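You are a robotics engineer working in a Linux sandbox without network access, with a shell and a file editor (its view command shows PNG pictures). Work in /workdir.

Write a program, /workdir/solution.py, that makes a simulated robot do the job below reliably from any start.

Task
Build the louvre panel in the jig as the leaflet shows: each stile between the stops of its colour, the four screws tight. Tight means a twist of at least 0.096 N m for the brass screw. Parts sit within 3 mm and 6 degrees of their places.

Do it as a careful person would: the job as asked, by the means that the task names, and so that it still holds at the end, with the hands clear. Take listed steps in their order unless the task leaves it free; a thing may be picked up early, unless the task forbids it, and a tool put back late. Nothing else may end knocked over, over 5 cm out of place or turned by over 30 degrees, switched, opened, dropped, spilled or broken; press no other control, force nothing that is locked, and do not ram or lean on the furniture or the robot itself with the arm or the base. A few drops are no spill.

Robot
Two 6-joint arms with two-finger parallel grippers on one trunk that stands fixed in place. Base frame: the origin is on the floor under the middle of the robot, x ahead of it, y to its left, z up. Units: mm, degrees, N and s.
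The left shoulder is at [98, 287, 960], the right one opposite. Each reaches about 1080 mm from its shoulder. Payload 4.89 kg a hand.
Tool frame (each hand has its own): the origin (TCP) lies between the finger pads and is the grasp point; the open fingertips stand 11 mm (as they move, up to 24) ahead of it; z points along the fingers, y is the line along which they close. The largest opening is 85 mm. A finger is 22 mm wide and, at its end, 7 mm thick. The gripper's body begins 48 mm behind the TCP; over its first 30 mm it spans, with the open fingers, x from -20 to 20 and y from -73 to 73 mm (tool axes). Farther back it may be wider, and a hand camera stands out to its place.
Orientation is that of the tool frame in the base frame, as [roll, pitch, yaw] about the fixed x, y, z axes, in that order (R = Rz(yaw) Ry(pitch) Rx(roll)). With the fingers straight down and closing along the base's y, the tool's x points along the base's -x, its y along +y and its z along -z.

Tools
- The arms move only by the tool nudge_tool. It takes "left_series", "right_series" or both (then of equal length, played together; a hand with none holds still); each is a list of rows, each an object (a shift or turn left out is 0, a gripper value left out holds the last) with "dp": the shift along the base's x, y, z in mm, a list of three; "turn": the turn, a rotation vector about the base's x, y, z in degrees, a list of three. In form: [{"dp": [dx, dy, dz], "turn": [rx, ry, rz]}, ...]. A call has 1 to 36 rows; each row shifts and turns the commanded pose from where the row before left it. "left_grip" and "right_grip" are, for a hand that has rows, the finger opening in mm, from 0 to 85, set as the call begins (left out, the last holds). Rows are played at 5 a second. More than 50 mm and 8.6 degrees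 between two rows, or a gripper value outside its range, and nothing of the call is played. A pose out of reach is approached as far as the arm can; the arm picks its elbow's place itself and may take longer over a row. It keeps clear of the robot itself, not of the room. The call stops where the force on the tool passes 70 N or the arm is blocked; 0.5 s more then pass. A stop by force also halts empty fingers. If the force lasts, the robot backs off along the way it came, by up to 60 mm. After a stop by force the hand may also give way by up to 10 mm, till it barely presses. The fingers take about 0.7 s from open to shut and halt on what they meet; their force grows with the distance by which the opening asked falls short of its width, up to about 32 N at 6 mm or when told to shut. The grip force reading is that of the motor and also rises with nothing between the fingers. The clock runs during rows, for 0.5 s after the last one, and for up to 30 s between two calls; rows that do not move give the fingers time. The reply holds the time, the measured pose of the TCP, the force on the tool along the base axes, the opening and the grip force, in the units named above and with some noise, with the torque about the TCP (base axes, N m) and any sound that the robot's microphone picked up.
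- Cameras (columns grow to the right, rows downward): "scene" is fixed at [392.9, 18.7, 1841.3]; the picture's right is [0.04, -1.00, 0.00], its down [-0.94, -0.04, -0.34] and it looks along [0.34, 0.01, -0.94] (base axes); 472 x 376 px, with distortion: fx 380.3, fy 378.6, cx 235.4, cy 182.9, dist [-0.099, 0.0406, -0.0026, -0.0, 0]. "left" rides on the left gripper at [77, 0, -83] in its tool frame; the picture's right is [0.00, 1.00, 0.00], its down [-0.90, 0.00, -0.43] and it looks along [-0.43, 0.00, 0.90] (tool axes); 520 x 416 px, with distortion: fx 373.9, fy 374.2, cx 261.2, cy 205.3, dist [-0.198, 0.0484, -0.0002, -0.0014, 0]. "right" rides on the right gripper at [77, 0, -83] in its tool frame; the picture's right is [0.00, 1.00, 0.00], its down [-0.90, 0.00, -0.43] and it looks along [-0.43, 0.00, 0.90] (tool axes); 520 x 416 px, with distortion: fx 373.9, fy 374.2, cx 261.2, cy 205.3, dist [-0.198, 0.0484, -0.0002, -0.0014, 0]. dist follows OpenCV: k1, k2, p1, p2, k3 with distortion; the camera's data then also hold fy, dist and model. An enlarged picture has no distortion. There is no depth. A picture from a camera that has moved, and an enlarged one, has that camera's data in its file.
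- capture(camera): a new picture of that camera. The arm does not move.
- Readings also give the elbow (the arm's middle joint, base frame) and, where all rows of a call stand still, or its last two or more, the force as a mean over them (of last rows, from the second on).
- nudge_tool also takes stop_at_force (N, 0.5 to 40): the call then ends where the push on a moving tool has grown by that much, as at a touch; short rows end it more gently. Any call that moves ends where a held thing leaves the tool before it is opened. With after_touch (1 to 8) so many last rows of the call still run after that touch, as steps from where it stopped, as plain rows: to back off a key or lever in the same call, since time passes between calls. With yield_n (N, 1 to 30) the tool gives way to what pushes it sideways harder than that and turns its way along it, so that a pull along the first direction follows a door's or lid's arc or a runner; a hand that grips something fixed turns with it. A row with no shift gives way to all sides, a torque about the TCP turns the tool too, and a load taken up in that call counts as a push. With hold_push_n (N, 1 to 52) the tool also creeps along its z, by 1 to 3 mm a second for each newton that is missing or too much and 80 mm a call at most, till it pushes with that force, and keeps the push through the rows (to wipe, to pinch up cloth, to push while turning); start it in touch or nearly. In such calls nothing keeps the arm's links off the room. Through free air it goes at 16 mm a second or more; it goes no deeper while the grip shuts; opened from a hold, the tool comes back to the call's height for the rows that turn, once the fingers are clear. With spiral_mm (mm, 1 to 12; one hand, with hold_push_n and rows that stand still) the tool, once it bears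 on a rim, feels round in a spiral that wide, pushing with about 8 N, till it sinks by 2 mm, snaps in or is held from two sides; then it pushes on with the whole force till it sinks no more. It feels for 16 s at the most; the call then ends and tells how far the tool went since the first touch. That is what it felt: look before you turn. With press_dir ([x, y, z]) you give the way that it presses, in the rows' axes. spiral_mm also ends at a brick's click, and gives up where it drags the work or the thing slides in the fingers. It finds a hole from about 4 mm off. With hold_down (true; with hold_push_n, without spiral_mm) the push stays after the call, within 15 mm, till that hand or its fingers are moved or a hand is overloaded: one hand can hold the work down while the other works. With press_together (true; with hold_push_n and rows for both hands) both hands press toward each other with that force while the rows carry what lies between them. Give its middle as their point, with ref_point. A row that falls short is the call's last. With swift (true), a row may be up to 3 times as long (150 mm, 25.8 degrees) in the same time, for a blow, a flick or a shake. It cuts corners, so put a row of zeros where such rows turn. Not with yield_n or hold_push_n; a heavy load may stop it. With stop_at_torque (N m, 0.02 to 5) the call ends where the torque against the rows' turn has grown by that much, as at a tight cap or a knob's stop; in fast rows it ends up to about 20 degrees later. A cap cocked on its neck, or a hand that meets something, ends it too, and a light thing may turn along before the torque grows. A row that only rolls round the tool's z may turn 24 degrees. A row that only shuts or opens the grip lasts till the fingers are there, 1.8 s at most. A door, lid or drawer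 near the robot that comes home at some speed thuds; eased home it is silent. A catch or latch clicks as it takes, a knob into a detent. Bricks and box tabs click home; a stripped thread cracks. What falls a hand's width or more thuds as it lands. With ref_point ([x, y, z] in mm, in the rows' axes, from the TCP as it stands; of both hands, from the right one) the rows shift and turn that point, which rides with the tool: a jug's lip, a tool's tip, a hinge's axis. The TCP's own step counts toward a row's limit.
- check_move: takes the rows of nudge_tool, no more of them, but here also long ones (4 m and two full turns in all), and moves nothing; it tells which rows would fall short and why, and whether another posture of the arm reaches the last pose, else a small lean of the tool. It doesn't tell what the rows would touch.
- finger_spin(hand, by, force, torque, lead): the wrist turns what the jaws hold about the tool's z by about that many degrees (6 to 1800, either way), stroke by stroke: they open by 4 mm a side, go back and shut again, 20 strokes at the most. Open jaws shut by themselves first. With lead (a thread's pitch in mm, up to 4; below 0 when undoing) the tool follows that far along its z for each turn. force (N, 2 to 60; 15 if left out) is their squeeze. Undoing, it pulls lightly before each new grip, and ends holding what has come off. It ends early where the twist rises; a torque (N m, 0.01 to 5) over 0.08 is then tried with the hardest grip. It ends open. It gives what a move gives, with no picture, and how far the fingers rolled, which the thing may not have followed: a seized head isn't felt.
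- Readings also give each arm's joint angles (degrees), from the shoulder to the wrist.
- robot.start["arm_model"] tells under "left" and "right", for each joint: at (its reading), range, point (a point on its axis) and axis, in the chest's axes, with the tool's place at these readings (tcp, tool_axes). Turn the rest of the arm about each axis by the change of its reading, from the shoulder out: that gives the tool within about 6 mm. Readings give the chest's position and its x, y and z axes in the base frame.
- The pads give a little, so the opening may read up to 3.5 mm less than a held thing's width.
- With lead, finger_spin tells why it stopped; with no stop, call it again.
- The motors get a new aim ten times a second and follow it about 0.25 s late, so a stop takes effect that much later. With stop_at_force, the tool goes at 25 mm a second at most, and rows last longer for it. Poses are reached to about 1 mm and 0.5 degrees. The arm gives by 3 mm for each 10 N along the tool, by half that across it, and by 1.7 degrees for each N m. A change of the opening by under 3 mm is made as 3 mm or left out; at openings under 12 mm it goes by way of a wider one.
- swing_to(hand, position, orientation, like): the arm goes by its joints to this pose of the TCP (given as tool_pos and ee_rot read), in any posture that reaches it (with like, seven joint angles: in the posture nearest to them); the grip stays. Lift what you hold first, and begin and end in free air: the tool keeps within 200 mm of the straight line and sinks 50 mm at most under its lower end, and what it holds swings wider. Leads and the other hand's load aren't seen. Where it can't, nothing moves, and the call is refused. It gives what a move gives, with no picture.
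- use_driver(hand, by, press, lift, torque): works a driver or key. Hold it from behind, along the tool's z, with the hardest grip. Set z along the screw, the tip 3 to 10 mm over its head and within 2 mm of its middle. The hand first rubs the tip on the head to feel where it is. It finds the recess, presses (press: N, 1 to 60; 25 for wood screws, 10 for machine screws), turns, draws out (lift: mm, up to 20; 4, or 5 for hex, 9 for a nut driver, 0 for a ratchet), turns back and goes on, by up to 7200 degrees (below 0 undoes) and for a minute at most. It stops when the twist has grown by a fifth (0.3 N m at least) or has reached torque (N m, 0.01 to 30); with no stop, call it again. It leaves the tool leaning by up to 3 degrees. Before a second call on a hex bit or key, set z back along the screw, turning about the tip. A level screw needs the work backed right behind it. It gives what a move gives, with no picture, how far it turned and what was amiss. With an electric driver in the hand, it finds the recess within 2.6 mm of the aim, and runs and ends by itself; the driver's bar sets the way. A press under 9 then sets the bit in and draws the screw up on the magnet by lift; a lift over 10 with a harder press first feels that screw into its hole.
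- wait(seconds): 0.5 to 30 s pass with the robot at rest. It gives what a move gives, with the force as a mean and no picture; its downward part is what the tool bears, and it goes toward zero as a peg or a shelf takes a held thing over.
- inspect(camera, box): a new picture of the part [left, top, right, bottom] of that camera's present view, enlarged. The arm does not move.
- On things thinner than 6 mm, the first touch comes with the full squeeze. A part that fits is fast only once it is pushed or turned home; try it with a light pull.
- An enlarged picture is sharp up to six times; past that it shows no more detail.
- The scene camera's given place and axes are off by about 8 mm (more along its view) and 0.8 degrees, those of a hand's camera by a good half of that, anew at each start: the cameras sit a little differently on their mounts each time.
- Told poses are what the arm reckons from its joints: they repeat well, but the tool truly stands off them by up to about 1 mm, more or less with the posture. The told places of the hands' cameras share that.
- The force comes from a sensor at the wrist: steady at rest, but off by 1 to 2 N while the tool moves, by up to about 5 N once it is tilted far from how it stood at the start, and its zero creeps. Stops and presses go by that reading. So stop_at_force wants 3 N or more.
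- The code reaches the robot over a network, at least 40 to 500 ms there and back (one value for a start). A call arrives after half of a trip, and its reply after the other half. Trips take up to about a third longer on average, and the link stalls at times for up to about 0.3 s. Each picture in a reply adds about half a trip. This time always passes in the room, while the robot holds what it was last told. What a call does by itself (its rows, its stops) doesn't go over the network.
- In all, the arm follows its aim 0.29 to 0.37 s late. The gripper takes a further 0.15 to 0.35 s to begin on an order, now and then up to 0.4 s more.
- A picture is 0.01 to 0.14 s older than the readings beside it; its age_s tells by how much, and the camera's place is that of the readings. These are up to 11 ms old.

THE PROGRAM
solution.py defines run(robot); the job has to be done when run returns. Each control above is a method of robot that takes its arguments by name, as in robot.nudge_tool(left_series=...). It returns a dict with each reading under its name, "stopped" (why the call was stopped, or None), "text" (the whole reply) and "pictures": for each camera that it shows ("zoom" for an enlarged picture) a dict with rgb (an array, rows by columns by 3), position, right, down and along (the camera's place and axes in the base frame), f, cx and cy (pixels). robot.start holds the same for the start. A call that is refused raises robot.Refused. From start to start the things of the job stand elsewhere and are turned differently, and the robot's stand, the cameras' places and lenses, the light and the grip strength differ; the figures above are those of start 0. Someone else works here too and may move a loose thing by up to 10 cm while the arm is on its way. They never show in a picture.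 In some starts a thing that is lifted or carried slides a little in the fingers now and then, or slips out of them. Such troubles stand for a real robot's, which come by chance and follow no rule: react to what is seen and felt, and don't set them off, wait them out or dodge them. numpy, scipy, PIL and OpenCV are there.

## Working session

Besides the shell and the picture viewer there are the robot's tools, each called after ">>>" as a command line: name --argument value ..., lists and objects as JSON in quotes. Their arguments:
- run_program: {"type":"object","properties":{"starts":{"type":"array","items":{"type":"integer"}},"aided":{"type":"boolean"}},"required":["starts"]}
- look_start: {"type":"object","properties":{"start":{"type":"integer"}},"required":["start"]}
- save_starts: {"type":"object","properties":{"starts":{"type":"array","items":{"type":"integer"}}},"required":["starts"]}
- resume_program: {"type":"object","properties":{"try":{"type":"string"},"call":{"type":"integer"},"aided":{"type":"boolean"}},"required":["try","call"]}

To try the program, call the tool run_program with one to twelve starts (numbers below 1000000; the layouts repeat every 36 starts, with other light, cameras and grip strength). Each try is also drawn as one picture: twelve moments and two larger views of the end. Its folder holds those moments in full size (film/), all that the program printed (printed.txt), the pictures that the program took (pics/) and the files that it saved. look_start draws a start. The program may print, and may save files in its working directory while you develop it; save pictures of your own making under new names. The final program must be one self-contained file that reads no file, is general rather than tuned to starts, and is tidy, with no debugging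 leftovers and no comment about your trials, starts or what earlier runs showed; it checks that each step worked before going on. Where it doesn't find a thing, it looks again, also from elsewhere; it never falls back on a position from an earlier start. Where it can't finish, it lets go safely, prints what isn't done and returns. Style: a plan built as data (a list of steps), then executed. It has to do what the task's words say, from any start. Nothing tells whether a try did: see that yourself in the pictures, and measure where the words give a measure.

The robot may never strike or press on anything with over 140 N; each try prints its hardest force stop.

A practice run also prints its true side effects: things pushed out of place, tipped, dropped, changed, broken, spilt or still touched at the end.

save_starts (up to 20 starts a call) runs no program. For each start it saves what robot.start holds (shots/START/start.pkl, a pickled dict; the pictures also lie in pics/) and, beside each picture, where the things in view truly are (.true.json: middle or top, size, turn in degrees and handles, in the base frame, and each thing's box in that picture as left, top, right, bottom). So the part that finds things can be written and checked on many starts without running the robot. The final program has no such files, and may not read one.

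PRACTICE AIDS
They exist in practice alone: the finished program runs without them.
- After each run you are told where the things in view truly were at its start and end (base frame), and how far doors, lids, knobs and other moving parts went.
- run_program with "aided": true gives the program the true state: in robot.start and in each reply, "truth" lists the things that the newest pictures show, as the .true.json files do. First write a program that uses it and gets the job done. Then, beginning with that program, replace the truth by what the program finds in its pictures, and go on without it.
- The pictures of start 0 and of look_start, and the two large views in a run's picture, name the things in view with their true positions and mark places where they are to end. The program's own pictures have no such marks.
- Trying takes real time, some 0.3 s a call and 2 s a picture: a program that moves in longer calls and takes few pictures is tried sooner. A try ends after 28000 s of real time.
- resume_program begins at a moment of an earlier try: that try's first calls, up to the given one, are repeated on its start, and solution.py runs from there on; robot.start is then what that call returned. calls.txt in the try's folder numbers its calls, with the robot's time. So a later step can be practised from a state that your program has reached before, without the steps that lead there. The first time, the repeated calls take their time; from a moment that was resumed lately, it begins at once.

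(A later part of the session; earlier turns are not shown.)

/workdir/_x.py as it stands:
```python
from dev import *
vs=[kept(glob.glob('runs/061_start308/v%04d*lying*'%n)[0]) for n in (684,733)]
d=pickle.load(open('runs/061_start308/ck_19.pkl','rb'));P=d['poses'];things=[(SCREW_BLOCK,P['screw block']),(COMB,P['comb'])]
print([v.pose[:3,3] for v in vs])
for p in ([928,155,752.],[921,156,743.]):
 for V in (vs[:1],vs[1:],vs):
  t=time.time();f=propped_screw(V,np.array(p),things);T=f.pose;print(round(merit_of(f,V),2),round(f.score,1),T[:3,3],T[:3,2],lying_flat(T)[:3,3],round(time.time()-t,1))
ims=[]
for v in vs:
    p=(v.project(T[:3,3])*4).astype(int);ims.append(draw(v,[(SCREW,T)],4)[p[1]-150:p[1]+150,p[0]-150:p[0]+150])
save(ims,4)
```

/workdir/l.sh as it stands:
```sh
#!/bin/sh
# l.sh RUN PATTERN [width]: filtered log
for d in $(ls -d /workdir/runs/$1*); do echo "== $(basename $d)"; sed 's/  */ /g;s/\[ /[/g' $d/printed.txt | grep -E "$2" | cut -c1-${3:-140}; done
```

```bash
cd /workdir && cat src/60_slats.py src/45_hand.py
```

```text
# ---------------------------------------------------------------- slats
# The grooves slope so that only the right hand can follow them; the left one fetches the slats for it.

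SLAT_SLACK = (6, 0.3, 5, 0.5, 5, 0.5)


def pick_slat(shop, name):
    """Takes a slat near one end: by its faces where it stands on edge, by its edges where it lies flat."""
    hand = shop.left
    T = shop.locate(hand, name, shop.survey_supplies)
    if abs(T[2, 2]) > 0.7:  # the hand leans off the middle to leave room for the other, the more so with its camera inward
        options = bar_grasps(SLAT, T, (20, 13), (-52, -60, -68), (30, 24, 38), 30)
        inward = bar_grasps(SLAT, T, (20, 13), (-60, -68), (38, 46))
    else:
        options = inward = bar_grasps(SLAT, T, (), (-52, -44, -60, -68), range(-24, 41, 8), 8)
    options = options + [(cost + 1, width, grasp @ turn(z=180)) for cost, width, grasp in inward]
    take(hand, name, choose_grasp(hand, name, options, (), 50.0), (1.5, 2, 1, 1, 0.3, 1), 50.0)


def watch_load(hand, far, yaw, tilt):
    """The other hand's view of the slat in this hand, and the slat's pose in it."""
    guess = hand.pose @ hand.load[1]
    view = hand.other.look_at(guess[:3, 3], far, yaw, tilt, (0, 15, -15, 30, -30), grip=50.0)
    view.blinds.append((gripper_shape(hand.gap), hand.pose))
    fit = fit_slid(hand, hand.pose, [view], SLAT_SLACK)
    keep("watch", view, T=fit.pose)  # dev
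    note("watch", fit.share, fit.support, np.r_[difference(np.eye(4), inverse(guess) @ fit.pose)])  # dev
    if fit.share < 0.55:
        raise Trouble(f"the slat has shifted in the {hand.side} hand")
    view.blinds.append((SLAT, fit.pose))
    return view, fit.pose


def meeting(shop):
    """Where over the jig to pass the slat on, and its pose in the left hand for that."""
    left, right = shop.left, shop.right
    helds = [T for T in (left.load[1] @ half for half in HALF_TURNS) if inverse(T)[0, 3] > 0]
    options = [(right.jig @ flat(x, y, 125, yaw) @ turn(x=roll), held)
               for x, y in ((-20, -20), (-50, 20)) for yaw in (90, 70, 110, 180, 0) for roll in range(-45, 46, 15) for held in helds]
    costs = np.arange(len(options)) * 0.02
    for hand, poses in ((left, [T @ inverse(held) for T, held in options]), (right, [T @ FINGERS_DOWN for T, _ in options])):
        poses = np.array(poses)
        costs += hand.price(poses, 50.0) + 10 * (1 + poses[:, 2, 2]) ** 2
    note("meeting", costs.min(), options[costs.argmin()][0])  # dev
    return options[costs.argmin()]


def hand_over(shop, depth):
    """Passes the slat from the left hand to the right one, which grips it so deep."""
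    left, right = shop.left, shop.right
    shop.park(right)
    place, held = meeting(shop)
    left.load = SLAT, held
    left.travel(place @ inverse(held))
    _, slat = watch_load(left, 210, (yaw_of(place) - 25) % 180 - 45, 45)
    left.load = SLAT, inverse(left.pose) @ slat
    grasps = np.array([grasp_pose(7, 19 - depth, offset, 0, 0) for offset in range(-20, -57, -6)])
    pass_on(left, 7.0, grasps[np.minimum(right.room(slat @ grasps, 22.0, skip=("other load",)), 5).argmax()])


def slide_down(hand, length, force):
    """Goes along the grooves by whole steps of the arm. Tells whether it met something."""
    steps = int(round(length / np.sqrt(2)))
    marks = [*range(2, abs(steps), 2), abs(steps)]
    return hand.play([moved(hand.aim, np.sign(steps) * k * np.array([0, 1, -1])) for k in marks], stop_at_force=force)


def sight_slat(shop):
    """Brings the slat's pose in the right hand up to date; the left camera sees its face, and so how it has slid.

    Tells how far across the grooves the right camera sees the panel off its known place."""
    hand = shop.right
    view, seen = watch_load(hand, 230, -90, 45)
    guess = hand.pose @ hand.load[1]
    (x, _, z), (_, pitch, _) = difference(np.eye(4), inverse(guess) @ inverse(panel_offset(shop, view)) @ seen)
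    hand.load = SLAT, nudged(hand.load[1], (x, 0, z, 0, pitch, 0))
    across = panel_offset(shop, hand.look())[:3, 3] @ guess[:3, 1]
    note("sight", np.array([x, z, pitch]), across)  # dev
    return across


def enter_slat(shop, place):
    """Slides the slat into its grooves as far as the fingers can follow, and lets go. Tells how far it has yet to go."""
    hand = shop.right

    def short():
        return (inverse(seat) @ hand.pose @ hand.load[1])[2, 3]

    shop.park(shop.left)
    hand.travel(place @ shift(z=66) @ inverse(hand.load[1]))
    for dx, dy in SEARCH:
        seat = place @ shift(y=sight_slat(shop))
        goals = np.array([seat @ shift(dx, 0.9 * dy, z) @ inverse(hand.load[1]) for z in range(12, 55)])
        stop = 12 + np.argmax(np.r_[hand.room(goals[:16], 11.0) > 0.5, True])
        hand.line(goals[-1], 6)
        hand.settle(goals[-1])
        note("slat at", dx, dy, stop, (inverse(seat) @ hand.pose @ hand.load[1]))  # dev
        slide_down(hand, short() - stop, 4.0)
        left_to_go = short()
        note("slid", left_to_go, hand.force, hand.torque)  # dev
        if left_to_go < 30.5:
            hand.release(11)
            slide_down(hand, -18, 15.0)
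            return left_to_go
        slide_down(hand, left_to_go - 54, 15.0)
    raise Trouble("the slat does not enter its grooves")


def push_slat(shop, place, out):
    """Pushes a slat that stands out by so much to the ends of its grooves, with the shut fingertips."""
    hand, push = shop.right, place @ shift(y=4) @ grasp_pose(0, 19, -10, 0, 0)
    hand.travel(push @ shift(z=-out - 8), 0.0)
    slide_down(hand, out + 9, 5.0)
    note("pushed", (inverse(push) @ hand.pose)[:3, 3], hand.force)  # dev
    hand.line(hand.aim @ shift(z=-50), 15)


def slat_in_grooves(shop, name, place):
    """Looks for a slat in the grooves. Tells how far its ends are off their places, or None if there is none."""
    world = shop.world
    shop.park(shop.left)
    view = view_panel(shop, min(apply(inverse(shop.right.jig), place[:3, 3])[1] - 45, 0) + (0, -20, 20)[shop.tries % 3])
    fits = [Fit(SLAT, place @ shift(z=out), [view], (2, 0.5, 5, 1, 2, 0.3), world.things(skip=(name,))) for out in (0, 10, 20, 30)]
    fit = max(fits, key=lambda fit: fit.share - 0.1 * (fit is not fits[0]))
    note("MISS", name, np.array([fit.share for fit in fits]), miss_of(fit.pose, place, 80).ravel())  # dev
    if fit.share < 0.55 or abs((inverse(place) @ fit.pose)[1, 3]) > 2.5:
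        return None
    world.put(name, SLAT, fit.pose)
    return miss_of(fit.pose, place, 80)


def fit_slat(shop, name, y, depth):
    def place():
        return between_stiles(shop, y, 19) @ turn(x=45)

    held = name in (shop.left.held, shop.right.held)
    miss = slat_in_grooves(shop, name, place()) if shop.tries and not held else None
    if miss is not None:
        push_slat(shop, place(), np.linalg.norm(miss, axis=1).max())
    else:
        if not held:
            shop.park(shop.right)
            pick_slat(shop, name)
        if shop.right.held != name:
            hand_over(shop, depth)
        out = enter_slat(shop, place())
        shop.world.lost[name] = place()
        push_slat(shop, place(), out)
    miss = slat_in_grooves(shop, name, place())
    if miss is None or miss[:, 2].max() > 1.8 or np.linalg.norm(miss, axis=1).max() > 3.5:
        raise Trouble("the slat is not home")
    shop.seated.add(name)


# ---------------------------------------------------------------- a hand and its camera

NO_WAY = 100.0  # the price of a pose that the hand cannot take


class Trouble(Exception):
    """Something did not go as planned; the step looks again and tries anew."""


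class NoWay(Trouble):
    """A hand finds no free way to a pose, and so has not moved."""


class Hand:
    def __init__(self, robot, side, world):
        self.robot, self.side, self.world = robot, side, world
        self.other = None
        self.mount = np.eye(4)  # how far the camera is off its told place
        self.tint = np.ones(3)  # the gains that take out its colour cast
        self.jig = None  # the jig's pose as this hand sees it
        self.held = None  # the name of what the hand holds
        self.load = None  # its shape, and its pose in the tool frame
        self.random = np.random.default_rng(0)
        self.read(robot.start)
        self.aim = self.pose  # the commanded pose

    def read(self, reply):
        self.pose = shift(*reply[f"{self.side}_tool_pos"])
        self.pose[:3, :3] = Rotation.from_euler("xyz", reply[f"{self.side}_ee_rot"], degrees=True).as_matrix()
        self.gap = float(reply[f"{self.side}_finger_gap"])
        self.force = np.array(reply.get(f"{self.side}_mean force", reply[f"{self.side}_ft_force"]), float)
        self.torque = np.array(reply[f"{self.side}_torque"], float)
        self.reply = reply

    # ---- moving

    def play(self, poses, grip=None, **options):
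        """Runs through these poses, one a row. Tells whether a force stopped it."""
        for first in range(0, len(poses), 36):
            rows = []
            for T in poses[first:first + 36]:
                dp, dr = difference(self.aim, T)
                rows.append({"dp": dp.tolist(), "turn": dr.tolist()})
                self.aim = T
            if grip is not None:
                options[f"{self.side}_grip"] = float(grip)
            self.read(self.robot.nudge_tool(**{f"{self.side}_series": rows}, **options))
            stopped = self.reply["stopped"]
            if stopped or "hold_push_n" in options or distance(self.aim, self.pose)[0] > 12:
                self.aim = self.pose
            [note("LEANT", key, self.pose) for key in self.reply if "leant" in key]  # dev
            if "left the tool" in str(stopped):
                self.rest(1.0)
            self.mind_load()
            if stopped:
                return True
        return False

    def line(self, goal, step=30.0, **options):
        return self.play(between(self.aim, goal, step, 6.0), **options)

    def feel(self, goal, force, step=4.0, **options):
        """Goes slowly toward the goal. Tells whether it met something."""
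        return self.line(goal, step, stop_at_force=force, **options)

    def rest(self, seconds=0.5):
        self.read(self.robot.wait(seconds=seconds))
        self.mind_load()

    def mind_load(self):
        """Raises Trouble if the fingers have shut on nothing where they held something."""
        if self.held and self.gap < 2.5:
            name, self.world.lost[self.held] = self.held, self.pose @ self.load[1]
            self.held = self.load = None
            raise Trouble(f"the {name} has slipped out of the {self.side} hand")

    def grip(self, opening):
        self.play([self.aim] * 3, opening)

    def release(self, opening):
        self.grip(opening)
        self.held = self.load = None

    def settle(self, goal):
        """The arm takes aims in steps of 1 mm and 0.5 degrees. Goes to the step nearest to the goal."""
        for _ in range(3):
            dp, dr = difference(self.pose, goal)
            dp, dr = np.round(dp) * (np.abs(dp) > 0.62), np.round(2 * dr) / 2 * (np.abs(dr) > 0.32)
            if not dp.any() and not dr.any():
                break
            if self.line(moved(self.aim, dp, dr), 5):
                raise Trouble(f"the {self.side} hand met something")

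    def slide(self, dp, force, step=4.0):
        """Goes slowly by whole millimetres. Tells whether it met something."""
        return self.feel(moved(self.aim, np.round(dp)), force, step)

    # ---- planning

    def balls(self, joints, gap, load):
        poses, arm = arm_at(self.side, joints)
        hand = hand_balls(gap)
        if load is not None:
            hand = np.vstack([hand, np.c_[apply(load[1], load[0].skin), np.zeros(len(load[0].skin))]])
        return (spread_out(poses, hand[:, :3]), hand[:, 3]), (arm, ARM_RADII)

    def room_at(self, joints, gap=None, load=None, skip=(), floor=0.0):
        """The least gap to anything at each set of joint angles; far below zero if out of reach."""
        room, gap = np.full(len(joints), -99.0), self.gap if gap is None else gap
        rows = np.all((joints > JOINT_LOW) & (joints < joint_high(gap)), 1)
        if not rows.any():
            return room
        things = self.world.things(skip)
        if self.other.load and not {"other hand", "other load"} & set(skip):
            things.append((self.other.load[0], self.other.pose @ self.other.load[1]))
        groups = self.balls(joints[rows], gap, load)
        room[rows] = np.min([gaps_to(points, radii, things, floor) for points, radii in groups], 0)
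        if "other hand" not in skip:
            theirs = self.other.balls(joints_for(self.other.side, self.other.pose), self.other.gap, None)
            for (points, radii), (spots, sizes) in itertools.product(groups, theirs):
                big, large = radii > 10, sizes > 10
                apart = np.linalg.norm(points[:, big, None] - spots[:, None, large], axis=3)
                room[rows] = np.minimum(room[rows], (apart - radii[big, None] - sizes[large]).min((1, 2)) - 5)
        return room

    def room(self, poses, gap=None, load=None, skip=(), floor=0.0):
        return self.room_at(joints_for(self.side, poses), gap, load, skip, floor)

    def price(self, poses, gap, skip=(), rise=60.0, floor=0.0):
        """What speaks against each pose: little room at it or above it, or an arm at full stretch."""
        skip = (*skip, "other hand")
        room = np.minimum(*(self.room(shift(z=z) @ poses, gap, None, skip, floor) for z in (0, rise)))
        stretch = np.maximum(25 - joints_for(self.side, poses)[:, 2], 0) / 4
        return stretch + 4 * np.clip(2 - room, 0, 3) + 0.3 * np.clip(8 - room, 0, 6) + NO_WAY * (room < -0.5)

    def route(self, goal, gap):
        """Joint angles along a free way to the goal. If need be, trees of waypoints grow from both ends until they meet."""
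        start, end = joints_for(self.side, [self.aim, goal])
        start = np.clip(start, JOINT_LOW + 0.1, joint_high(gap) - 0.1)
        ends, margin = self.room_at(np.array([start, end]), gap, self.load), 14.0

        def straight(a, b):
            return np.linspace(a, b, int(sweep_of(b - a)) + 2)

        def advance(a, b):
            """The last spot that keeps the margin on the straight way from a to b; b itself if all of them do."""
            way = straight(a, b)
            need = np.min([room - 1 + 1.5 * sweep_of(way - spot) for spot, room in zip((start, end), ends)], 0)
            blocked = self.room_at(way, gap, self.load) < np.minimum(need, margin)
            return way[max(blocked.argmax() - 2, 0)] if blocked.any() else b

        def shortened(stops):
            skip = next((k for k in range(len(stops) - 1, 1, -1) if advance(stops[0], stops[k]) is stops[k]), 1)
            way = straight(stops[0], stops[skip])
            return way if skip == len(stops) - 1 else np.vstack([way, shortened(stops[skip:])])

        if advance(start, end) is end:
            return straight(start, end)
        trees = [[start]], [[end]]
        for attempt in range(300 if ends[1] > -3 else 0):
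            wild, margin = min(1.0, attempt / 60), 14.0 if attempt < 120 else 8.0
            share = self.random.choice([0.0, 0.5, 1.0, self.random.random()])
            base = arm_at(self.side, start + share * (end - start))[0][0]
            lift = [-self.random.uniform(0, 30 + 220 * wild), self.random.normal(0, 90 * wild),
                    self.random.uniform(20, 70 + 130 * wild)]
            via = joints_for(self.side, moved(base, lift, self.random.normal(0, 12 * wild, 3)))[0]
            for tree in trees:
                branch = min(tree, key=lambda stops: sweep_of(via - stops[-1]) + 4 * len(stops))
                tree.append([*branch, advance(branch[-1], via)])
            ahead, behind = trees[0][-1], trees[1][-1][::-1]
            if advance(ahead[-1], behind[0]) is behind[0]:
                return shortened(ahead + behind)
        raise NoWay(f"no free way for the {self.side} hand")

    def travel(self, goal, grip=None):
        """Goes to the goal by a free way, easing in and out."""
        if distance(self.aim, self.pose)[0] > 2.5:
            self.aim = self.pose
        if grip is not None and grip < self.gap - 3:
            self.grip(grip)
        gap = self.gap if grip is None else grip
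        if max(distance(self.aim, goal)) < 0.1 and abs(gap - self.gap) < 3:
            return
        start, joints = self.aim, self.route(goal, gap)
        poses = arm_at(self.side, joints)[0]
        step, angle = (32.0, 6.0) if self.load else (42.0, 7.5)
        moves = np.array([distance(a, b) for a, b in zip(poses, poses[1:])]) / [step, angle]
        narrow = self.room_at(joints[1:], gap, self.load) < 13
        run = np.r_[0, np.cumsum(moves.max(1) * (1 + narrow) + 1e-6)]
        speeds = np.r_[0.35, 0.7, np.ones(max(0, int(np.ceil(run[-1] - 2.1)))), 0.7, 0.35]
        marks = np.cumsum(speeds) * run[-1] / speeds.sum()
        rows = arm_at(self.side, np.stack([np.interp(marks, run, q) for q in joints.T], 1))[0]
        rows = between(self.aim, rows[0], 45, 8) + list(rows[1:-1]) + [goal]
        if self.play(rows, grip) or distance(self.pose, goal)[0] > 5:
            reached = np.argmin([sum(distance(self.pose, T)) for T in rows])
            self.aim, back = self.pose, [start, *rows][reached::-1][:4]
            self.play(between(self.aim, back[0], 30, 6) + back[1:])
            raise Trouble(f"the {self.side} hand was held up on its way")

    def travel_to_any(self, goals, grip=None):
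        """Goes to the first of these poses that a free way leads to."""
        for goal in goals:
            with contextlib.suppress(NoWay):
                return self.travel(goal, grip)
        raise NoWay(f"the {self.side} hand finds no place to go to")

    # ---- looking

    def view(self, picture):
        view = View(picture, self.gap, self.mount, self.tint)
        if self.load:
            view.blinds.append((self.load[0], view.tool @ self.load[1]))
        return view

    def look(self):
        self.rest()
        return self.view(self.robot.capture(camera=self.side)["pictures"][self.side])

    def lookouts(self, target, far, yaw, tilt, turns):
        """Free tool poses that put the target in the picture's clear part, those nearest the wish first."""
        options, clear = [], unit([0.42 if self.load else 0.0, -0.08, 1])
        for dy, dt, scale in itertools.product(turns, (0, 8, 16, 26, 36, 46, -12, -24, -36), (1.0, 0.85, 1.2, 1.5)):
            camera = turn(z=yaw + dy) @ turn(y=25.48 - tilt - dt) @ FINGERS_DOWN @ LENS
            camera[:3, 3] = target - camera[:3, :3] @ clear * far * scale
            cost = abs((dy + 90) % 180 - 90) / 3 + abs(yaw + dy) / 30 + abs(dt) + 60 * abs(scale - 1)
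            options.append((cost + 40 * (dt < 0) + 25 * (dt > 40 or scale > 1.3), camera @ inverse(LENS)))
        poses = np.array([T for _, T in sorted(options, key=lambda option: option[0])])
        return poses[self.room(poses, 85.0, self.load) > 14]

    def look_at(self, target, far, yaw=0.0, tilt=20.0, turns=(0, -20, 20, -40, 40), grip=85.0, patch=()):
        """A view of the target, in which nothing known hides those points of the patch round it that show from above."""
        points, things = np.reshape(patch, (-1, 3)) + target, self.world.things()
        points = points[~hidden(np.add(target, (0, 0, 1e4)), points, things, 0.0)]
        poses = (T for T in self.lookouts(np.asarray(target, float), far, yaw, tilt, turns)
                 if not hidden((T @ LENS)[:3, 3], points, things, 0.0).any())
        self.travel_to_any(itertools.islice(poses, 0, 25, 5), None if self.load else grip)
        return self.look()


class World:
    """Where the things are, as far as is known."""

    def __init__(self):
        self.shapes, self.poses = {}, {}
        self.lost = {}  # where things were last seen that have fallen or are not found
        self.snags = []  # the tool poses at which a thing could not be taken
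        self.put("bench", Shape([], [[(560, 1500), (-900, 900), (BENCH - 50, BENCH)]]), np.eye(4))

    def put(self, name, shape, T):
        self.shapes[name], self.poses[name] = shape, T

    def drop(self, name):
        self.poses.pop(name, None)

    def refit(self, name, views, slack):
        """Brings a thing's pose up to date. Tells whether it is still about where it was."""
        shape = self.shapes[name]
        fit = Fit(shape, self.poses[name], views, slack, self.things(skip=(name,)))
        note("refit", name, fit.share, fit.support, fit.pose, np.r_[difference(self.poses[name], fit.pose)])  # dev
        brass = shape is SCREW and fit.share > 0.3 and brassiness(views[0], fit.pose, 0) > 0.6  # in dim light, a screw's edges fade
        if not brass and (fit.share < 0.55 or (fit.share < 0.8 and fit.support < 0.35)):
            return False
        self.poses[name] = fit.pose
        for floor in (BENCH, PLATE):
            z = floor - shape.low[:, 2].min()
            if abs(fit.pose[2, 3] - z) < 2.5 and tilt_of(fit.pose) < 1.0 and shape.size[2] > 12:
                self.poses[name] = flat(*fit.pose[:2, 3], z, yaw_of(fit.pose))
        return True

    def qualms(self, poses):
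        """What speaks against each tool pose for being like one that has failed."""
        offs = [inverse(snag) @ poses for snag in self.snags]
        return sum(8 * (np.linalg.norm(off[:, :3, 3], axis=1) < 15) * (1 + (np.trace(off, 0, 1, 2) > 3.95)) for off in offs)

    def things(self, skip=()):
        return [(self.shapes[name], T) for name, T in self.poses.items() if name not in skip]

    def on_bench(self):
        """The things whose true shapes are known."""
        return self.things(skip=("bench", "leaflet", "wall", "tools"))
```

```bash
cd /workdir && cat src/35_finding.py; cat devlib.py
```

```text
# ---------------------------------------------------------------- finding things by colour

def ramp(value, low, high):
    return np.clip((value - low) / (high - low), 0, 1)


def tint_from(view, jig):
    """The gains that give the bench in front of the jig its usual colour. The view has none applied."""
    spots = apply(jig, list(itertools.product(range(-152, -134, 3), range(-170, 171, 5), (BENCH - PLATE,))))
    colours = view.sample(view.project(spots[view.sees(spots)])[None])[0]
    r, g, b = np.median(colours[colours.max(1) <= np.percentile(colours.max(1), 30)], 0)
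    gains = np.array([0.82 * g / r, 1.0, 0.81 * g / b])
    return gains / gains.min()


def hues(rgb):
    """How much each pixel looks like each of the colours that matter here, from 0 to 1."""
    r, g, b = (rgb[..., k] + 8.0 for k in range(3))
    warm, cool = np.log(r / g), np.log(b / g)
    lit = ramp(np.maximum(np.maximum(r, g), b), 45, 75)
    speck = cv2.morphologyEx(cool + 0.3 * warm, cv2.MORPH_BLACKHAT, np.ones((13, 13), np.uint8))
    red = ramp(warm + cool, 0.15, 0.4) * ramp(warm, 0.2, 0.35) * lit
    return {"red": red,
            "blue": ramp(cool, 0.15, 0.35) * ramp(warm, 0.1, 0.0) * lit,
            "brown": ramp(warm, 0.25, 0.32) * (1 - red),
            "yellow": ramp(cool, -0.9, -1.2) * ramp(warm, 0.55, 0.4) * lit,
            "green": ramp(warm, -0.03, -0.12) * ramp(cool, 0.12, 0.05),
            "wood": np.maximum(ramp(warm, 0.03, 0.1) * ramp(cool, -0.17, -0.27), ramp(r, 240, 255)),
            "brass": ramp(speck, 0.04, 0.22) * ramp(cool, -0.3, -0.5) * ramp(warm, 0.62, 0.5),
            "white": ramp(np.abs(warm - 0.03), 0.13, 0.07) * ramp(cool, -0.24, -0.17) * ramp(cool, 0.15, 0.08) * lit}


class Relief:
    """The height of the known things' tops, or of the bench, over an area."""

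    def __init__(self, things, centre, reach, swell=0.0):
        self.corner, steps = np.array(centre[:2]) - reach, np.arange(0, 2 * reach + 2, 2.0)
        floor = np.stack(np.broadcast_arrays(self.corner[0] + steps[:, None], self.corner[1] + steps, BENCH), -1)
        eye, shares = np.array([*centre[:2], 1e6]), np.ones(len(steps) ** 2)
        for shape, T in things:
            back = inverse(T)
            shares = np.minimum(shares, shape.meets(apply(back, eye), apply(back, floor.reshape(-1, 3))))
        self.heights = np.float32(eye[2] + shares * (BENCH - eye[2])).reshape(len(steps), -1)
        self.heights = cv2.dilate(self.heights, cv2.getStructuringElement(cv2.MORPH_ELLIPSE, (int(swell) | 1,) * 2))

    def __call__(self, points):
        cells = np.clip(np.round((points[..., :2] - self.corner) / 2), 0, len(self.heights) - 1).astype(int)
        return self.heights[cells[..., 0], cells[..., 1]]


def level_bench(points):
    return np.full(points.shape[:-1], BENCH)


class Plan:
    """Views redrawn from straight above, true to scale for whatever lies so high over the ground."""

    def __init__(self, views, height, centre, half, cell=2.0, others=(), ground=level_bench):
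        self.ground, self.cell, self.centre = ground, cell, np.array(centre[:2], float)
        xs, ys = (c + np.arange(-(h // cell), h // cell + 1) * cell for c, h in zip(centre, half))
        spots = np.stack(np.meshgrid(xs, ys), -1)
        self.points = np.dstack([spots, ground(spots) + height])
        layers = []
        for view in views:
            pixels = view.project(self.points)
            seen = view.inside(pixels) & (view.sample(pixels, view.free(others)) > 0.9)
            layers.append((hues(view.sample(pixels)), seen))
        self.seen = sum(seen.astype(np.float32) for _, seen in layers)
        self.hue = {name: np.float32(sum(maps[name] * seen for maps, seen in layers) / np.maximum(self.seen, 1)) ** 2
                    for name in layers[0][0]}

    def at(self, hue, points):
        cells = np.round((points[..., :2] - self.points[0, 0, :2]) / self.cell).astype(int)
        return self.hue[hue][tuple(np.clip(cells[..., 1 - k], 0, self.seen.shape[k] - 1) for k in (0, 1))]

    def scan(self, pattern, yaws, count, apart=20.0):
        """The best poses on the ground for a pattern of (hue, weight, [(xs, ys), ...]) patches, as (score, pose) pairs."""
        rows, cols = self.seen.shape
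        size = int(np.hypot(rows, cols)) | 1
        pad = int(max(np.abs(patches).max() for _, _, patches in pattern) / self.cell) + 2
        size += 2 * pad
        total = sum(max(weight, 0) for _, weight, _ in pattern)
        peaks = []
        for yaw in yaws:
            R = turn(z=yaw)[:2, :2]
            warp = np.c_[R, (np.array([cols, rows]) - 1) / 2 - R @ np.full(2, (size - 1) / 2)]
            sums = {name: cv2.integral(cv2.warpAffine(self.hue[name], warp, (size, size), flags=cv2.WARP_INVERSE_MAP + 1),
                                       sdepth=cv2.CV_32F) for name in {name for name, _, _ in pattern}}
            score = np.zeros((size - 2 * pad,) * 2, np.float32)
            for name, weight, patches in pattern:
                bounds = np.floor(np.sort(patches) / self.cell + 0.999).astype(int) + pad
                area = np.prod(bounds[..., 1] - bounds[..., 0], 1).sum()
                for xs, ys in bounds:
                    for (x, y), sign in zip(itertools.product(xs, ys), (1, -1, -1, 1)):
                        score += sums[name][y:y + len(score), x:x + len(score)] * (sign * weight / area / total)
            for _ in range(count):
                _, best, _, spot = cv2.minMaxLoc(score)
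                xy = self.centre + R @ (np.array(spot) + pad - (size - 1) / 2) * self.cell
                peaks.append((best, xy, yaw))
                cv2.circle(score, spot, int(apart / self.cell), -1.0, -1)
        found = []
        for best, xy, yaw in sorted(peaks, key=lambda peak: -peak[0]):
            if len(found) < count and all(np.linalg.norm(xy - T[:2, 3]) > apart for _, T in found):
                found.append((best, flat(*xy, self.ground(xy), yaw)))
        return found


def both_ends(xs, ys):
    return [(xs, ys), ((-xs[0], -xs[1]), ys)]


def both_sides(xs, ys):
    return [(xs, ys), (xs, (-ys[0], -ys[1]))]


JIG_PATTERN = [("red", 1, both_sides((-119, -79), (137, 153))), ("blue", 1, both_sides((79, 119), (137, 153))),
               ("red", -0.4, both_sides((-75, -60), (137, 153))), ("blue", -0.4, both_sides((123, 138), (137, 153)))]
LEAFLET_FOOT = [("white", 1, [((3, 14), (-210, 210))]), ("white", -1, [((-14, -3), (-190, 190))]),
                ("white", -0.2, both_sides((3, 14), (212, 240)))]


def fit_jig(view, guess):
    """For a camera that is not calibrated: the share of edges found, the jig's pose, and the camera's offset along its view."""
    fits = []
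    for along in (-12, -4, 4, 12):
        view.pose = view.told @ shift(z=along)
        fit = Fit(JIG, guess, [view], (12, 12, 3, 0.6, 0.6, 3))
        fits.append((fit.share, flat(*fit.pose[:2, 3], PLATE, yaw_of(fit.pose)), along + fit.pose[2, 3] - PLATE))
    return max(fits, key=lambda fit: fit[0])


def find_jig(view, centre):
    peaks = Plan([view], PLATE + 42 - BENCH, centre, (330, 400)).scan(JIG_PATTERN, range(0, 360, 4), 3)
    return max((fit_jig(view, above(T, PLATE - BENCH)) for _, T in peaks), key=lambda fit: fit[0])


def outline(hue, length, width, rim=8):
    """The pattern of a bar in one colour, with a rim in others."""
    x, y = length / 2, width / 2
    return [(hue, 1, [((-x, x), (-y, y))]), (hue, -0.3, both_ends((x + 3, x + 3 + rim), (-y, y))),
            (hue, -0.5, both_sides((-x, x), (y + 3, y + 3 + rim)))]


def stile_pattern(colour):
    return [(colour, 1, both_ends((105, 133), (-14, 3))), ("brown", 0.3, [((-100, 100), (-14, 14))]),
            ("brown", 0.2, both_ends((105, 135), (6, 14)))]


def lies_clear(shape, T, things):
    """Whether the middle line of a shape at this pose stays outside these things."""
    spine = (shape.low[0] + shape.high[0]) / 2 + np.outer(np.linspace(-0.4, 0.4, 9), [shape.size[0], 0, 0])
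    return gaps_to(apply(T, spine)[None], np.zeros(9), things)[0] > 1.0


class Kind:
    """A sort of thing: its shape, how it rests on the bench, and its pattern from above at height top."""

    def __init__(self, shape, rest, pattern, top, slack, period=180, flips=(0,), cell=2.0):
        self.shape, self.rest, self.pattern, self.top = shape, rest, pattern, top
        self.slack, self.period, self.flips, self.cell = slack, period, flips, cell

    def fit(self, guess, views, others):
        """The best fit near a guess, of those for each way round."""
        fits = [Fit(self.shape, moved(guess, dr=(0, 0, flip)), views, self.slack, others) for flip in self.flips]
        return max(fits, key=lambda fit: fit.share)

    def guesses(self, views, centre, half, count, others=(), ground=level_bench):
        plan = Plan(views, self.top, centre, half, self.cell, others, ground)
        peaks = plan.scan(self.pattern, range(0, self.period, 3 if self.cell > 1 else 15), count, 16.0)
        return [(score, T @ self.rest) for score, T in peaks]

    def search(self, views, centre, half, others, count, hints):
        """Up to so many things of this sort in an area or at the hinted poses, clear of the other things."""
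        guesses = self.guesses(views, centre, half, 2 * count + 12)
        guesses = [T for score, T in guesses if score > 0.25 and lies_clear(self.shape, T, others)]
        fits = [self.fit(T, views, others) for T in [*hints, *guesses[:2 * count + 3]]]
        found = []
        for fit in sorted(fits, key=lambda fit: -fit.share - fit.support):
            clear = lies_clear(self.shape, fit.pose, [*others, *((self.shape, T) for T in found)])
            if clear and fit.share > 0.6 and fit.support > 0.45 and len(found) < count:
                found.append(fit.pose)
        return found


FALLEN_SLACK = np.array([10, 8, 8, 12, 4, 4])
CROSS = [("yellow", 1, [((-17, 17), (-17, 17))]), ("yellow", -0.6, [((-5, 5), (-1, 1)), ((-1, 1), (-5, 5))])]
KINDS = {
    "red stile": Kind(STILE["red"], shift(z=18), stile_pattern("red"), 36, (6, 6, 2, 0.3, 0.3, 3), 360),
    "blue stile": Kind(STILE["blue"], shift(z=18), stile_pattern("blue"), 36, (6, 6, 2, 0.3, 0.3, 3), 360),
    "rail": Kind(RAIL, shift(z=18), outline("brown", 165, 30), 36, (10, 12, 2, 0.3, 0.3, 5)),
    "bead": Kind(BEAD, shift(z=14), outline("brown", 270, 30), 18, (10, 6, 5, 0.5, 2, 3)),
    "slat": Kind(SLAT, shift(z=27), outline("white", 169, 7), 46, (8, 6, 1, 2, 0.3, 3)),
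    "comb": Kind(COMB, shift(), outline("wood", 196, 126), 22, (10, 8, 0, 0, 0, 4)),
    "screw block": Kind(SCREW_BLOCK, shift(), outline("wood", 190, 32), 15, (8, 8, 0, 0, 0, 4)),
    "driver": Kind(DRIVER, shift(z=226.5), CROSS, 226.5, (4, 4, 1, 0.5, 0.5, 10), 90, range(0, 180, 18), 1.0),
    "screw": Kind(SCREW, shift(z=3.4) @ turn(y=83), outline("brass", 22, 5, 3), 3, (0, 3, 4, 14, 0, 0), 180, (0, 180), 1.0),
}


def kind_of(name):
    return KINDS[name.rstrip(" 0123456789")]


def resting_poses(size, things, centre, reach=126):
    """Poses all round a point in which a bar of this size would rest on the things, and points along its middle line."""
    length, width, height = size
    steps, marks = np.arange(-reach, reach + 1, 7.0), np.linspace(-0.47, 0.47, 16) * length
    x, y, yaw = (a.ravel() for a in np.meshgrid(centre[0] + steps, centre[1] + steps, np.radians(np.arange(0, 180, 5))))
    poses = np.tile(np.eye(4), (len(x), 1, 1))
    poses[:, :2, 3], poses[:, :2, 0] = np.c_[x, y], np.c_[np.cos(yaw), np.sin(yaw)]
    ground = Relief(things, centre, reach + length / 2, max(width / 2 - 6, 0))(spread_out(poses, np.outer(marks, (1, 0, 0))))
    grades = (ground[:, None, 8:] - ground[:, :8, None]) / (marks[8:] - marks[:8, None])
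    middles = (ground[:, :8, None] - grades * marks[:8, None]).reshape(len(x), -1)
    best = np.arange(len(x)), middles.argmax(1)
    poses[:, :3, :3] = Rotation.from_euler("yz", np.c_[-np.arctan(grades.reshape(len(x), -1)[best]), yaw]).as_matrix()
    poses[:, 2, 3] = middles[best] + height / 2
    return poses, spread_out(poses, np.outer(marks, (1, 0, 0)))


def find_fallen(shape, hue, views, centre, things, alike):
    """The pose of a bar of this hue that lies anyhow near a point, or None. Things that are alike in hue are known already."""
    fits = []
    for R in (np.eye(4), turn(x=90)):
        size = np.abs(shape.size @ R[:3, :3])
        poses, lines = resting_poses(size, things, centre)
        scores = np.zeros(len(poses))
        for view in views:
            signs = view.free() * (hues(view.rgb)[hue] * (1.1 + 0.9 * view.free(alike)) - 1)
            pixels = view.project(lines).reshape(-1, 37 * 16, 2)
            signs = view.sample(pixels, cv2.GaussianBlur(signs, (0, 0), 1 + size[1] / 5)) * view.inside(pixels)
            scores += signs.reshape(len(poses), -1).sum(1)
        for _ in range(5):
            k = scores.argmax()
            first = max((Fit(shape, poses[k] @ R @ turn(x=roll), views, FALLEN_SLACK, things) for roll in (0, -22, 22)),
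                        key=lambda fit: fit.score)
            fits += [Fit(shape, first.pose @ half, views, FALLEN_SLACK / 2, things) for half in HALF_TURNS]
            note("  fallen", scores[k] / 16 / len(views), poses[k] @ R, first.share, *[fit.score for fit in fits[-4:]])  # dev
            scores[np.linalg.norm(lines - lines[k], axis=2).max(1) < 22] = -np.inf
    fits = [fit for fit in fits if fit.share > 0.55 and lies_clear(shape, fit.pose, things)]
    return max(fits, key=lambda fit: fit.score).pose if fits else None


def bead_way_round(T, view):
    """A bead's pose, turned end for end if its holes show on the other side."""
    def brightness(y):
        points = apply(T, [(-HOLE_X, y, 4), (HOLE_X, y, 4)])
        return view.sample(view.project(points)[None])[0].sum(1)[view.sees(points)].sum()
    return T if brightness(HOLE_Y) <= brightness(-HOLE_Y) else T @ turn(z=180)


import pickle,time,traceback,os
np.set_printoptions(precision=2,suppress=True,linewidth=200)
CALLS=[0];CLOCK=[0];LOG=[]
class Spy:
    def __init__(s,r): s._r=r;s.start=r.start;s.Refused=r.Refused;s.truth=r.start.get('truth')
    def __getattr__(s,n):
        f=getattr(s._r,n)
        def g(**k):
            r=f(**k);CALLS[0]+=1;CLOCK[0]=r.get('clock',CLOCK[0])
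            if r.get('truth'): s.truth=r['truth']
            if n=='nudge_tool': open('replies.txt','a').write('[%d] %s | %s\n'%(CALLS[0],{a:(len(b) if 'series' in a else b) for a,b in k.items()},str(r.get('text')).replace('\n',' ; ')))
            for key in r:
                if 'sound' in key or 'heard' in key: note('SOUND',r[key])
            if r.get('stopped') and 'stop_at_force' not in k: note('STOP',n,r['stopped'])
            return r
        return g
SPY=[]
def note(*a):
    if a[0]=='TROUBLE': SPY[0].capture(camera='scene')
    print('[%d %.0f]'%(CALLS[0],CLOCK[0]),*[pp(x) for x in a])
def pp(x):
    if isinstance(x,np.ndarray) and x.shape==(4,4): return '<%s r%s>'%(x[:3,3].round(1),Rotation.from_matrix(x[:3,:3]).as_euler('xyz',degrees=True).round(1))
    if isinstance(x,(float,np.floating)): return '%.2f'%x
    return x
def keep(tag,view,**k):
    v=View.__new__(View);v.__dict__.update(view.__dict__);v.rgb=np.clip(view.rgb,0,255).astype(np.uint8);v.smooth=None
    v.blinds=[(s.__dict__,T) for s,T in view.blinds]
    pickle.dump((v.__dict__,k),open('v%04d_%s_%d.pkl'%(CALLS[0],tag.replace(' ','_'),len(LOG)),'wb'));LOG.append(0)
def named(s):
    for k,v in [*globals().items(),*(('STILE["%s"]'%k,v) for k,v in STILE.items())]:
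        if v is s: return k
    return s.__dict__
def unnamed(v):
    if isinstance(v,str): return eval(v)
    s=Shape.__new__(Shape);s.__dict__.update(v);return s
def checkpoint(job,tag):
    d=dict(calls=CALLS[0],poses=job.world.poses,lost=job.world.lost,shapes={k:named(v) for k,v in job.world.shapes.items()},
        hands={h.side:dict(mount=h.mount,tint=h.tint,aim=h.aim,jig=h.jig,held=h.held,pose=h.pose,gap=h.gap,load=h.load and (named(h.load[0]),h.load[1])) for h in(job.left,job.right)},
        job={k:v for k,v in job.__dict__.items() if k not in('robot','world','left','right')})
    pickle.dump(d,open('ck_%s.pkl'%tag,'wb'))
def restore(job,path):
    d=pickle.load(open(path,'rb'));CALLS[0]=d['calls'];job.world.poses=d['poses'];job.world.lost=d.get('lost',{});job.jig_cleared=True
    for k,v in d['shapes'].items(): job.world.shapes[k]=unnamed(v)
    for h in(job.left,job.right):
        h.__dict__.update(d['hands'][h.side])
        if h.load: h.load=unnamed(h.load[0]),h.load[1]
    job.__dict__.update(d['job'])
def run(robot):
    SPY.append(Spy(robot));shop=Shop(SPY[0]);first=0;t0=time.process_time()
    global LAST
    if RESUMES:
        _,path,first,LAST=min(RESUMES,key=lambda r:abs(r[0]-robot.start['clock']));restore(shop,path);note('resumed',path)
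    if RESUME: restore(shop,RESUME[0]);first=RESUME[1]
    try:
        for number,step in list(enumerate(PLAN))[first:LAST]:
            if number in SKIP: continue
            STEP[0]=number;ok=attempt(shop,*step)
            if not ok:
                note('FAILED',number,step[0])
                if not GO_ON or number<5 or shop.left.held or shop.right.held: break
                shop.world.drop(step[2] if len(step)>2 else '')
            shop.right.rest();checkpoint(shop,'%02d'%(number+1));note('DONE',number,step[0],'tries',shop.tries,'cpu',time.process_time()-t0)
        else: note('ALL DONE')
    except Exception: traceback.print_exc(file=__import__('sys').stdout)
    print(' '*3000)
STEP=[0];DROPS={};RNG=np.random.default_rng(1)
_play=Hand.play
def chaos_play(self,poses,grip=None,**k):
    "dev only: lets the load fall during a travel. DROPS: step -> list of (travel count with load, share of the way)"
    todo=DROPS.get(STEP[0])
    if todo and self.held and not k and sys._getframe(1).f_code.co_name=='travel' and len(poses)>3:
        n,share=todo[0]
        if n>0: todo[0]=(n-1,share)
        else:
            todo.pop(0);c=max(2,int(len(poses)*share));held=self.held
            if c>2: _play(self,poses[:c-2])
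            self.held=None;_play(self,poses[c-2:c+1],self.gap+16);note('CHAOS drop',held,self.pose@self.load[1]);_play(self,[self.aim]*2);_play(self,[self.aim]*5,0);self.held=held
            self.mind_load();return True
    return _play(self,poses,grip,**k)
Hand.play=chaos_play
import sys
RESUMES=();RESUME=None;LAST=99;SKIP=();GO_ON=False
```

```bash
cd /workdir; ./l.sh 061_start307 'TROUBLE|FAILED|HUNT|found slat|fallen' 220 | head -50; ls runs/061_start307 | grep -i hunt; cat dev.py | head -60; cat x.sh
```

```text
== 061_start307
[57 105] found slat 1 <[780.9 305.5 767.2] r[-2.4 -0. 171.9]>
[57 105] found slat 2 <[776.7 272.8 767.2] r[0.5 -0. 171.8]>
[57 105] found slat 3 <[790.5 367.9 767.1] r[0.2 0. 171.8]>
[57 105] found slat 4 <[772.4 239.4 766.9] r[5.3 -0. 171.8]>
[57 105] found slat 5 <[795.1 399.7 766.8] r[-0.4 0. 171.9]>
[57 105] found slat 6 <[785.9 336.2 767. ] r[0.4 0. 171.8]>
[291 590] TROUBLE slide in slat 2 the slat 2 has slipped out of the left hand None None
[307 619] found slat 2 <[773.5 272.1 766.9] r[1.1 -0. 172. ]>
[307 619] found slat 3 <[790.6 367.4 767. ] r[1. -0. 171.9]>
[307 619] found slat 4 <[772.6 240.5 766.9] r[1. -0. 172.]>
[307 619] found slat 5 <[794.6 400.1 766.9] r[-2.1 0. 171.9]>
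[307 619] found slat 6 <[786.1 333.9 766.7] r[5.9 -0.1 171.9]>
[316 638] fallen 0.98 <[647.5 258.1 758.7] r[0. 0. 90.]> 0.37 -53.23 -53.29 -53.03 -52.98
[316 638] fallen 0.92 <[647.5 230.1 758.7] r[0. 0. 90.]> 0.36 -52.18 -52.79 -52.16 -52.27
[316 638] fallen 0.91 <[647.5 286.1 758.7] r[0. 0. 90.]> 0.38 -46.89 -46.72 -46.72 -46.90
[316 638] fallen 0.85 <[647.5 195.1 758.7] r[0. 0. 90.]> 0.39 -37.21 -37.75 -37.53 -37.14
[316 638] fallen 0.79 <[647.5 167.1 758.7] r[0. 0. 90.]> 0.49 -3.09 -3.09 -3.10 -3.10
[316 638] fallen 0.60 <[647.5 272.1 743.4] r[90. 0. 90.]> 0.66 27.40 27.38 27.06 27.39
[316 638] fallen 0.57 <[647.5 244.1 743.4] r[90. 0. 90.]> 0.63 14.94 14.38 14.74 14.38
[316 638] fallen 0.54 <[647.5 216.1 743.4] r[90. 0. 90.]> 0.61 5.81 5.86 5.78 5.83
[316 638] fallen 0.51 <[647.5 195.1 743.4] r[90. -0. 95.]> 0.48 -10.82 -10.90 -10.88 -10.82
[316 638] fallen 0.50 <[647.5 300.1 743.4] r[90. 0. 90.]> 0.68 54.77 54.77 54.31 54.60
[316 638] HUNT slat 2 [773.51 272.12 770. ] <[635.4 300.1 740.7] r[-95.7 -3.6 -89.7]>
[320 648] TROUBLE slide in slat 2 the slat 2 is not where it was None None
[336 678] found slat 2 <[773.1 272.4 766.8] r[0.6 -0. 172. ]>
[336 678] found slat 3 <[790.6 367.7 766.6] r[-0.2 -0. 172. ]>
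[336 678] found slat 4 <[772.3 240.8 766.8] r[0.7 -0.1 171.9]>
[336 678] found slat 5 <[795.3 401. 766.3] r[-5.1 -0. 171.9]>
[336 678] found slat 6 <[785.9 334.5 766.5] r[4.7 -0.1 172. ]>
[345 697] fallen 0.97 <[647.1 265.4 758.7] r[0. 0. 90.]> 0.47 -9.95 -9.93 -9.91 -9.92
[345 697] fallen 0.92 <[647.1 230.4 758.7] r[0. 0. 90.]> 0.36 -54.17 -54.26 -54.00 -53.93
[345 697] fallen 0.88 <[647.1 293.4 758.7] r[0. 0. 90.]> 0.42 -31.86 -31.88 -31.87 -31.91
[345 697] fallen 0.85 <[647.1 202.4 758.7] r[0. 0. 90.]> 0.37 -44.18 -44.32 -44.22 -44.25
[345 697] fallen 0.81 <[647.1 174.4 758.7] r[0. 0. 90.]> 0.48 -7.08 -7.26 -7.29 -7.09
[345 697] fallen 0.62 <[647.1 258.4 743.4] r[90. 0. 90.]> 0.64 48.45 48.45 47.93 47.91
[345 697] fallen 0.59 <[647.1 230.4 743.4] r[90. 0. 90.]> 0.62 39.78 39.76 39.63 39.79
[345 697] fallen 0.58 <[647.1 286.4 743.4] r[90. 0. 90.]> 0.64 23.19 23.23 22.62 23.27
[345 697] fallen 0.55 <[647.1 209.4 743.4] r[90. -0. 95.]> 0.61 26.30 25.49 25.42 25.83
[345 697] fallen 0.53 <[647.1 188.4 743.4] r[90. 0. 90.]> 0.52 -6.79 -6.46 -6.86 -6.45
[345 697] HUNT slat 2 [773.13 272.43 770. ] <[635.5 269.4 741.7] r[-94.3 -1.5 -89.9]>
[349 707] TROUBLE slide in slat 2 the slat 2 is not where it was None None
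[365 736] found slat 2 <[773.3 272.4 766.7] r[1. -0. 171.9]>
[365 736] found slat 3 <[790.7 367.4 766.6] r[1. -0. 171.9]>
[365 736] found slat 4 <[772.5 240.9 766.8] r[0.7 -0.1 171.9]>
[365 736] found slat 5 <[795.3 400. 766.5] r[-1.7 0. 171.9]>
[365 736] found slat 6 <[786. 334. 766.3] r[6.1 -0.1 171.9]>
[374 754] fallen 0.98 <[647.3 258.4 758.7] r[0. 0. 90.]> 0.39 -45.01 -45.32 -45.35 -44.89
[374 754] fallen 0.92 <[647.3 230.4 758.7] r[0. 0. 90.]> 0.36 -51.88 -51.89 -51.94 -51.86
[374 754] fallen 0.91 <[647.3 286.4 758.7] r[0. 0. 90.]> 0.39 -44.99 -44.93 -45.21 -45.21
v0316_hunt_slat_2_37.pkl
v0316_hunt_slat_2_38.pkl
v0316_hunt_slat_2_39.pkl
v0345_hunt_slat_2_44.pkl
v0345_hunt_slat_2_45.pkl
v0345_hunt_slat_2_46.pkl
v0374_hunt_slat_2_51.pkl
v0374_hunt_slat_2_52.pkl
v0374_hunt_slat_2_53.pkl
v0407_hunt_slat_2_59.pkl
v0407_hunt_slat_2_60.pkl
v0407_hunt_slat_2_61.pkl
v0436_hunt_slat_2_66.pkl
v0436_hunt_slat_2_67.pkl
v0436_hunt_slat_2_68.pkl
v0481_hunt_slat_3_75.pkl
v0481_hunt_slat_3_76.pkl
v0481_hunt_slat_3_77.pkl
v0519_hunt_slat_3_83.pkl
v0519_hunt_slat_3_84.pkl
v0519_hunt_slat_3_85.pkl
v0556_hunt_slat_3_91.pkl
v0556_hunt_slat_3_92.pkl
v0556_hunt_slat_3_93.pkl
v0593_hunt_slat_3_100.pkl
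v0593_hunt_slat_3_101.pkl
v0593_hunt_slat_3_99.pkl
v0630_hunt_slat_3_107.pkl
v0630_hunt_slat_3_108.pkl
v0630_hunt_slat_3_109.pkl
v0661_hunt_slat_4_114.pkl
v0661_hunt_slat_4_115.pkl
v0661_hunt_slat_4_116.pkl
import glob,pickle,os,sys,time,json
for f in sorted(glob.glob('/workdir/src/[0-8]*.py')): exec(compile(open(f).read(),f,'exec'))
from PIL import Image
np.set_printoptions(precision=2,suppress=True,linewidth=200)
def draw(view,things,scale=1,gamma=1,others=(),im=None):
    if im is None:
        im=cv2.resize((255*np.clip(view.rgb/255,0,1)**gamma).astype(np.uint8),None,fx=scale,fy=scale,interpolation=cv2.INTER_CUBIC)
    for shape,T in things:
        m,h=shape.pieces(apply(inverse(T),view.pose[:3,3]));m=apply(T,m);h=h@T[:3,:3].T
        if not len(m): continue
        k=view.sees(m,[o for o in others if o[1] is not T],shape)
        for a,b in zip(view.project((m-.5*h)[k]),view.project((m+.5*h)[k])):
            cv2.line(im,tuple(np.round(((a+.5)*scale-.5)*16).astype(int)),tuple(np.round(((b+.5)*scale-.5)*16).astype(int)),(0,255,255),1,cv2.LINE_AA,4)
    return im
def save(ims,cols,name='/workdir/pics/s.png',scale=1):
    h=max(i.shape[0] for i in ims);w=max(i.shape[1] for i in ims)
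    W=np.zeros(((len(ims)+cols-1)//cols*h,cols*w,3),np.uint8)
    for k,i in enumerate(ims):
        if i.ndim==2: i=np.dstack([i]*3)
        W[k//cols*h:k//cols*h+i.shape[0],k%cols*w:k%cols*w+i.shape[1]]=np.clip(i,0,255)
    if scale!=1: W=cv2.resize(W,None,fx=scale,fy=scale,interpolation=cv2.INTER_AREA)
    Image.fromarray(W).save(name)
def label(im,t):
    im=np.ascontiguousarray(np.clip(im,0,255).astype(np.uint8))
    cv2.putText(im,str(t),(4,16),0,.5,(0,0,0),3);cv2.putText(im,str(t),(4,16),0,.5,(255,255,0),1);return im
def edge_offsets(shape,pairs,width=2.5):
    "pairs: (view,T,others). per-edge offset perpendicular to the edge, in the shape's frame"
    A={};
    for v,T,o in pairs:
        t=Trace(v,shape,T,o,6)
        if not len(t.points): continue
        J=slopes(lambda d:t.predict(T@shift(*d)),3);f,w=t.match(np.zeros(len(J)),width)
        for e,j,a,b in zip(t.owners,J,f,w): A.setdefault(e,[]).append((*j,a,b))
    out={}
    for e,r in sorted(A.items()):
        r=np.array(r);J=r[:,:3];d=np.zeros(3)
        for c in(4,2,1,1):
            w=r[:,4]/(1+((r[:,3]-J@d)/c)**2)
            N=J.T@(J*w[:,None])+np.eye(3)*2;d=np.linalg.solve(N,J.T@(w*r[:,3]))
        out[e]=(d,len(r),w.mean())
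    return out
def param_fit(build,p0,T0,stations,others=(),iters=4,free=(1,1,1,.01,.01,1),cam=(.5,.5,.5,.08,.08,.08),width=3):
    "stations: list of lists of views sharing one camera pose"
    names=list(p0);p=np.array([p0[k] for k in names],float);n=len(p);T=T0.copy();ns=len(stations)
    dc=np.zeros((ns,6));base=[[v.pose.copy() for v in st] for st in stations]
    for it in range(iters):
        S=build(**dict(zip(names,p)));E=S.edges
        dE=[(build(**dict(zip(names,p+d*.05))).edges-E)/.05 for d in np.eye(n)]
        rows=[];F=[];W=[]
        for k,st in enumerate(stations):
            for v,b in zip(st,base[k]):
                v.pose=nudged(b,dc[k]);t=Trace(v,S,T,others,8)
                if not len(t.points): continue
                a,bb=E[t.owners,0],E[t.owners,1];fr=(np.sum((t.points-a)*(bb-a),1)/np.sum((bb-a)**2,1))[:,None]
                Jo=slopes(lambda d:t.predict(nudged(T,d)),6);Jc=slopes(lambda d:t.predict(T,nudged(v.pose,d)),6)
                J=np.zeros((len(Jo),n+6+6*ns));J[:,n:n+6]=Jo;J[:,n+6+6*k:n+12+6*k]=Jc
                for i,e in enumerate(dE): J[:,i]=np.sum(Jo[:,:3]*(e[t.owners,0]*(1-fr)+e[t.owners,1]*fr),1)
                f,w=t.match(np.zeros(len(J)),width if it<2 else 1.5);rows.append(J);F.append(f);W.append(w)
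        J=np.vstack(rows);F=np.concatenate(F);W=np.concatenate(W);sig=np.r_[np.full(n,2.),free,np.tile(cam,ns)];d=np.zeros(len(sig));cur=np.r_[np.zeros(n+6),dc.ravel()]
        for c in(3,2,1,1):
#!/bin/sh
# runs python from stdin with the dev helpers
cd /workdir; (echo "from dev import *"; cat) > /workdir/_x.py; python3 _x.py
```

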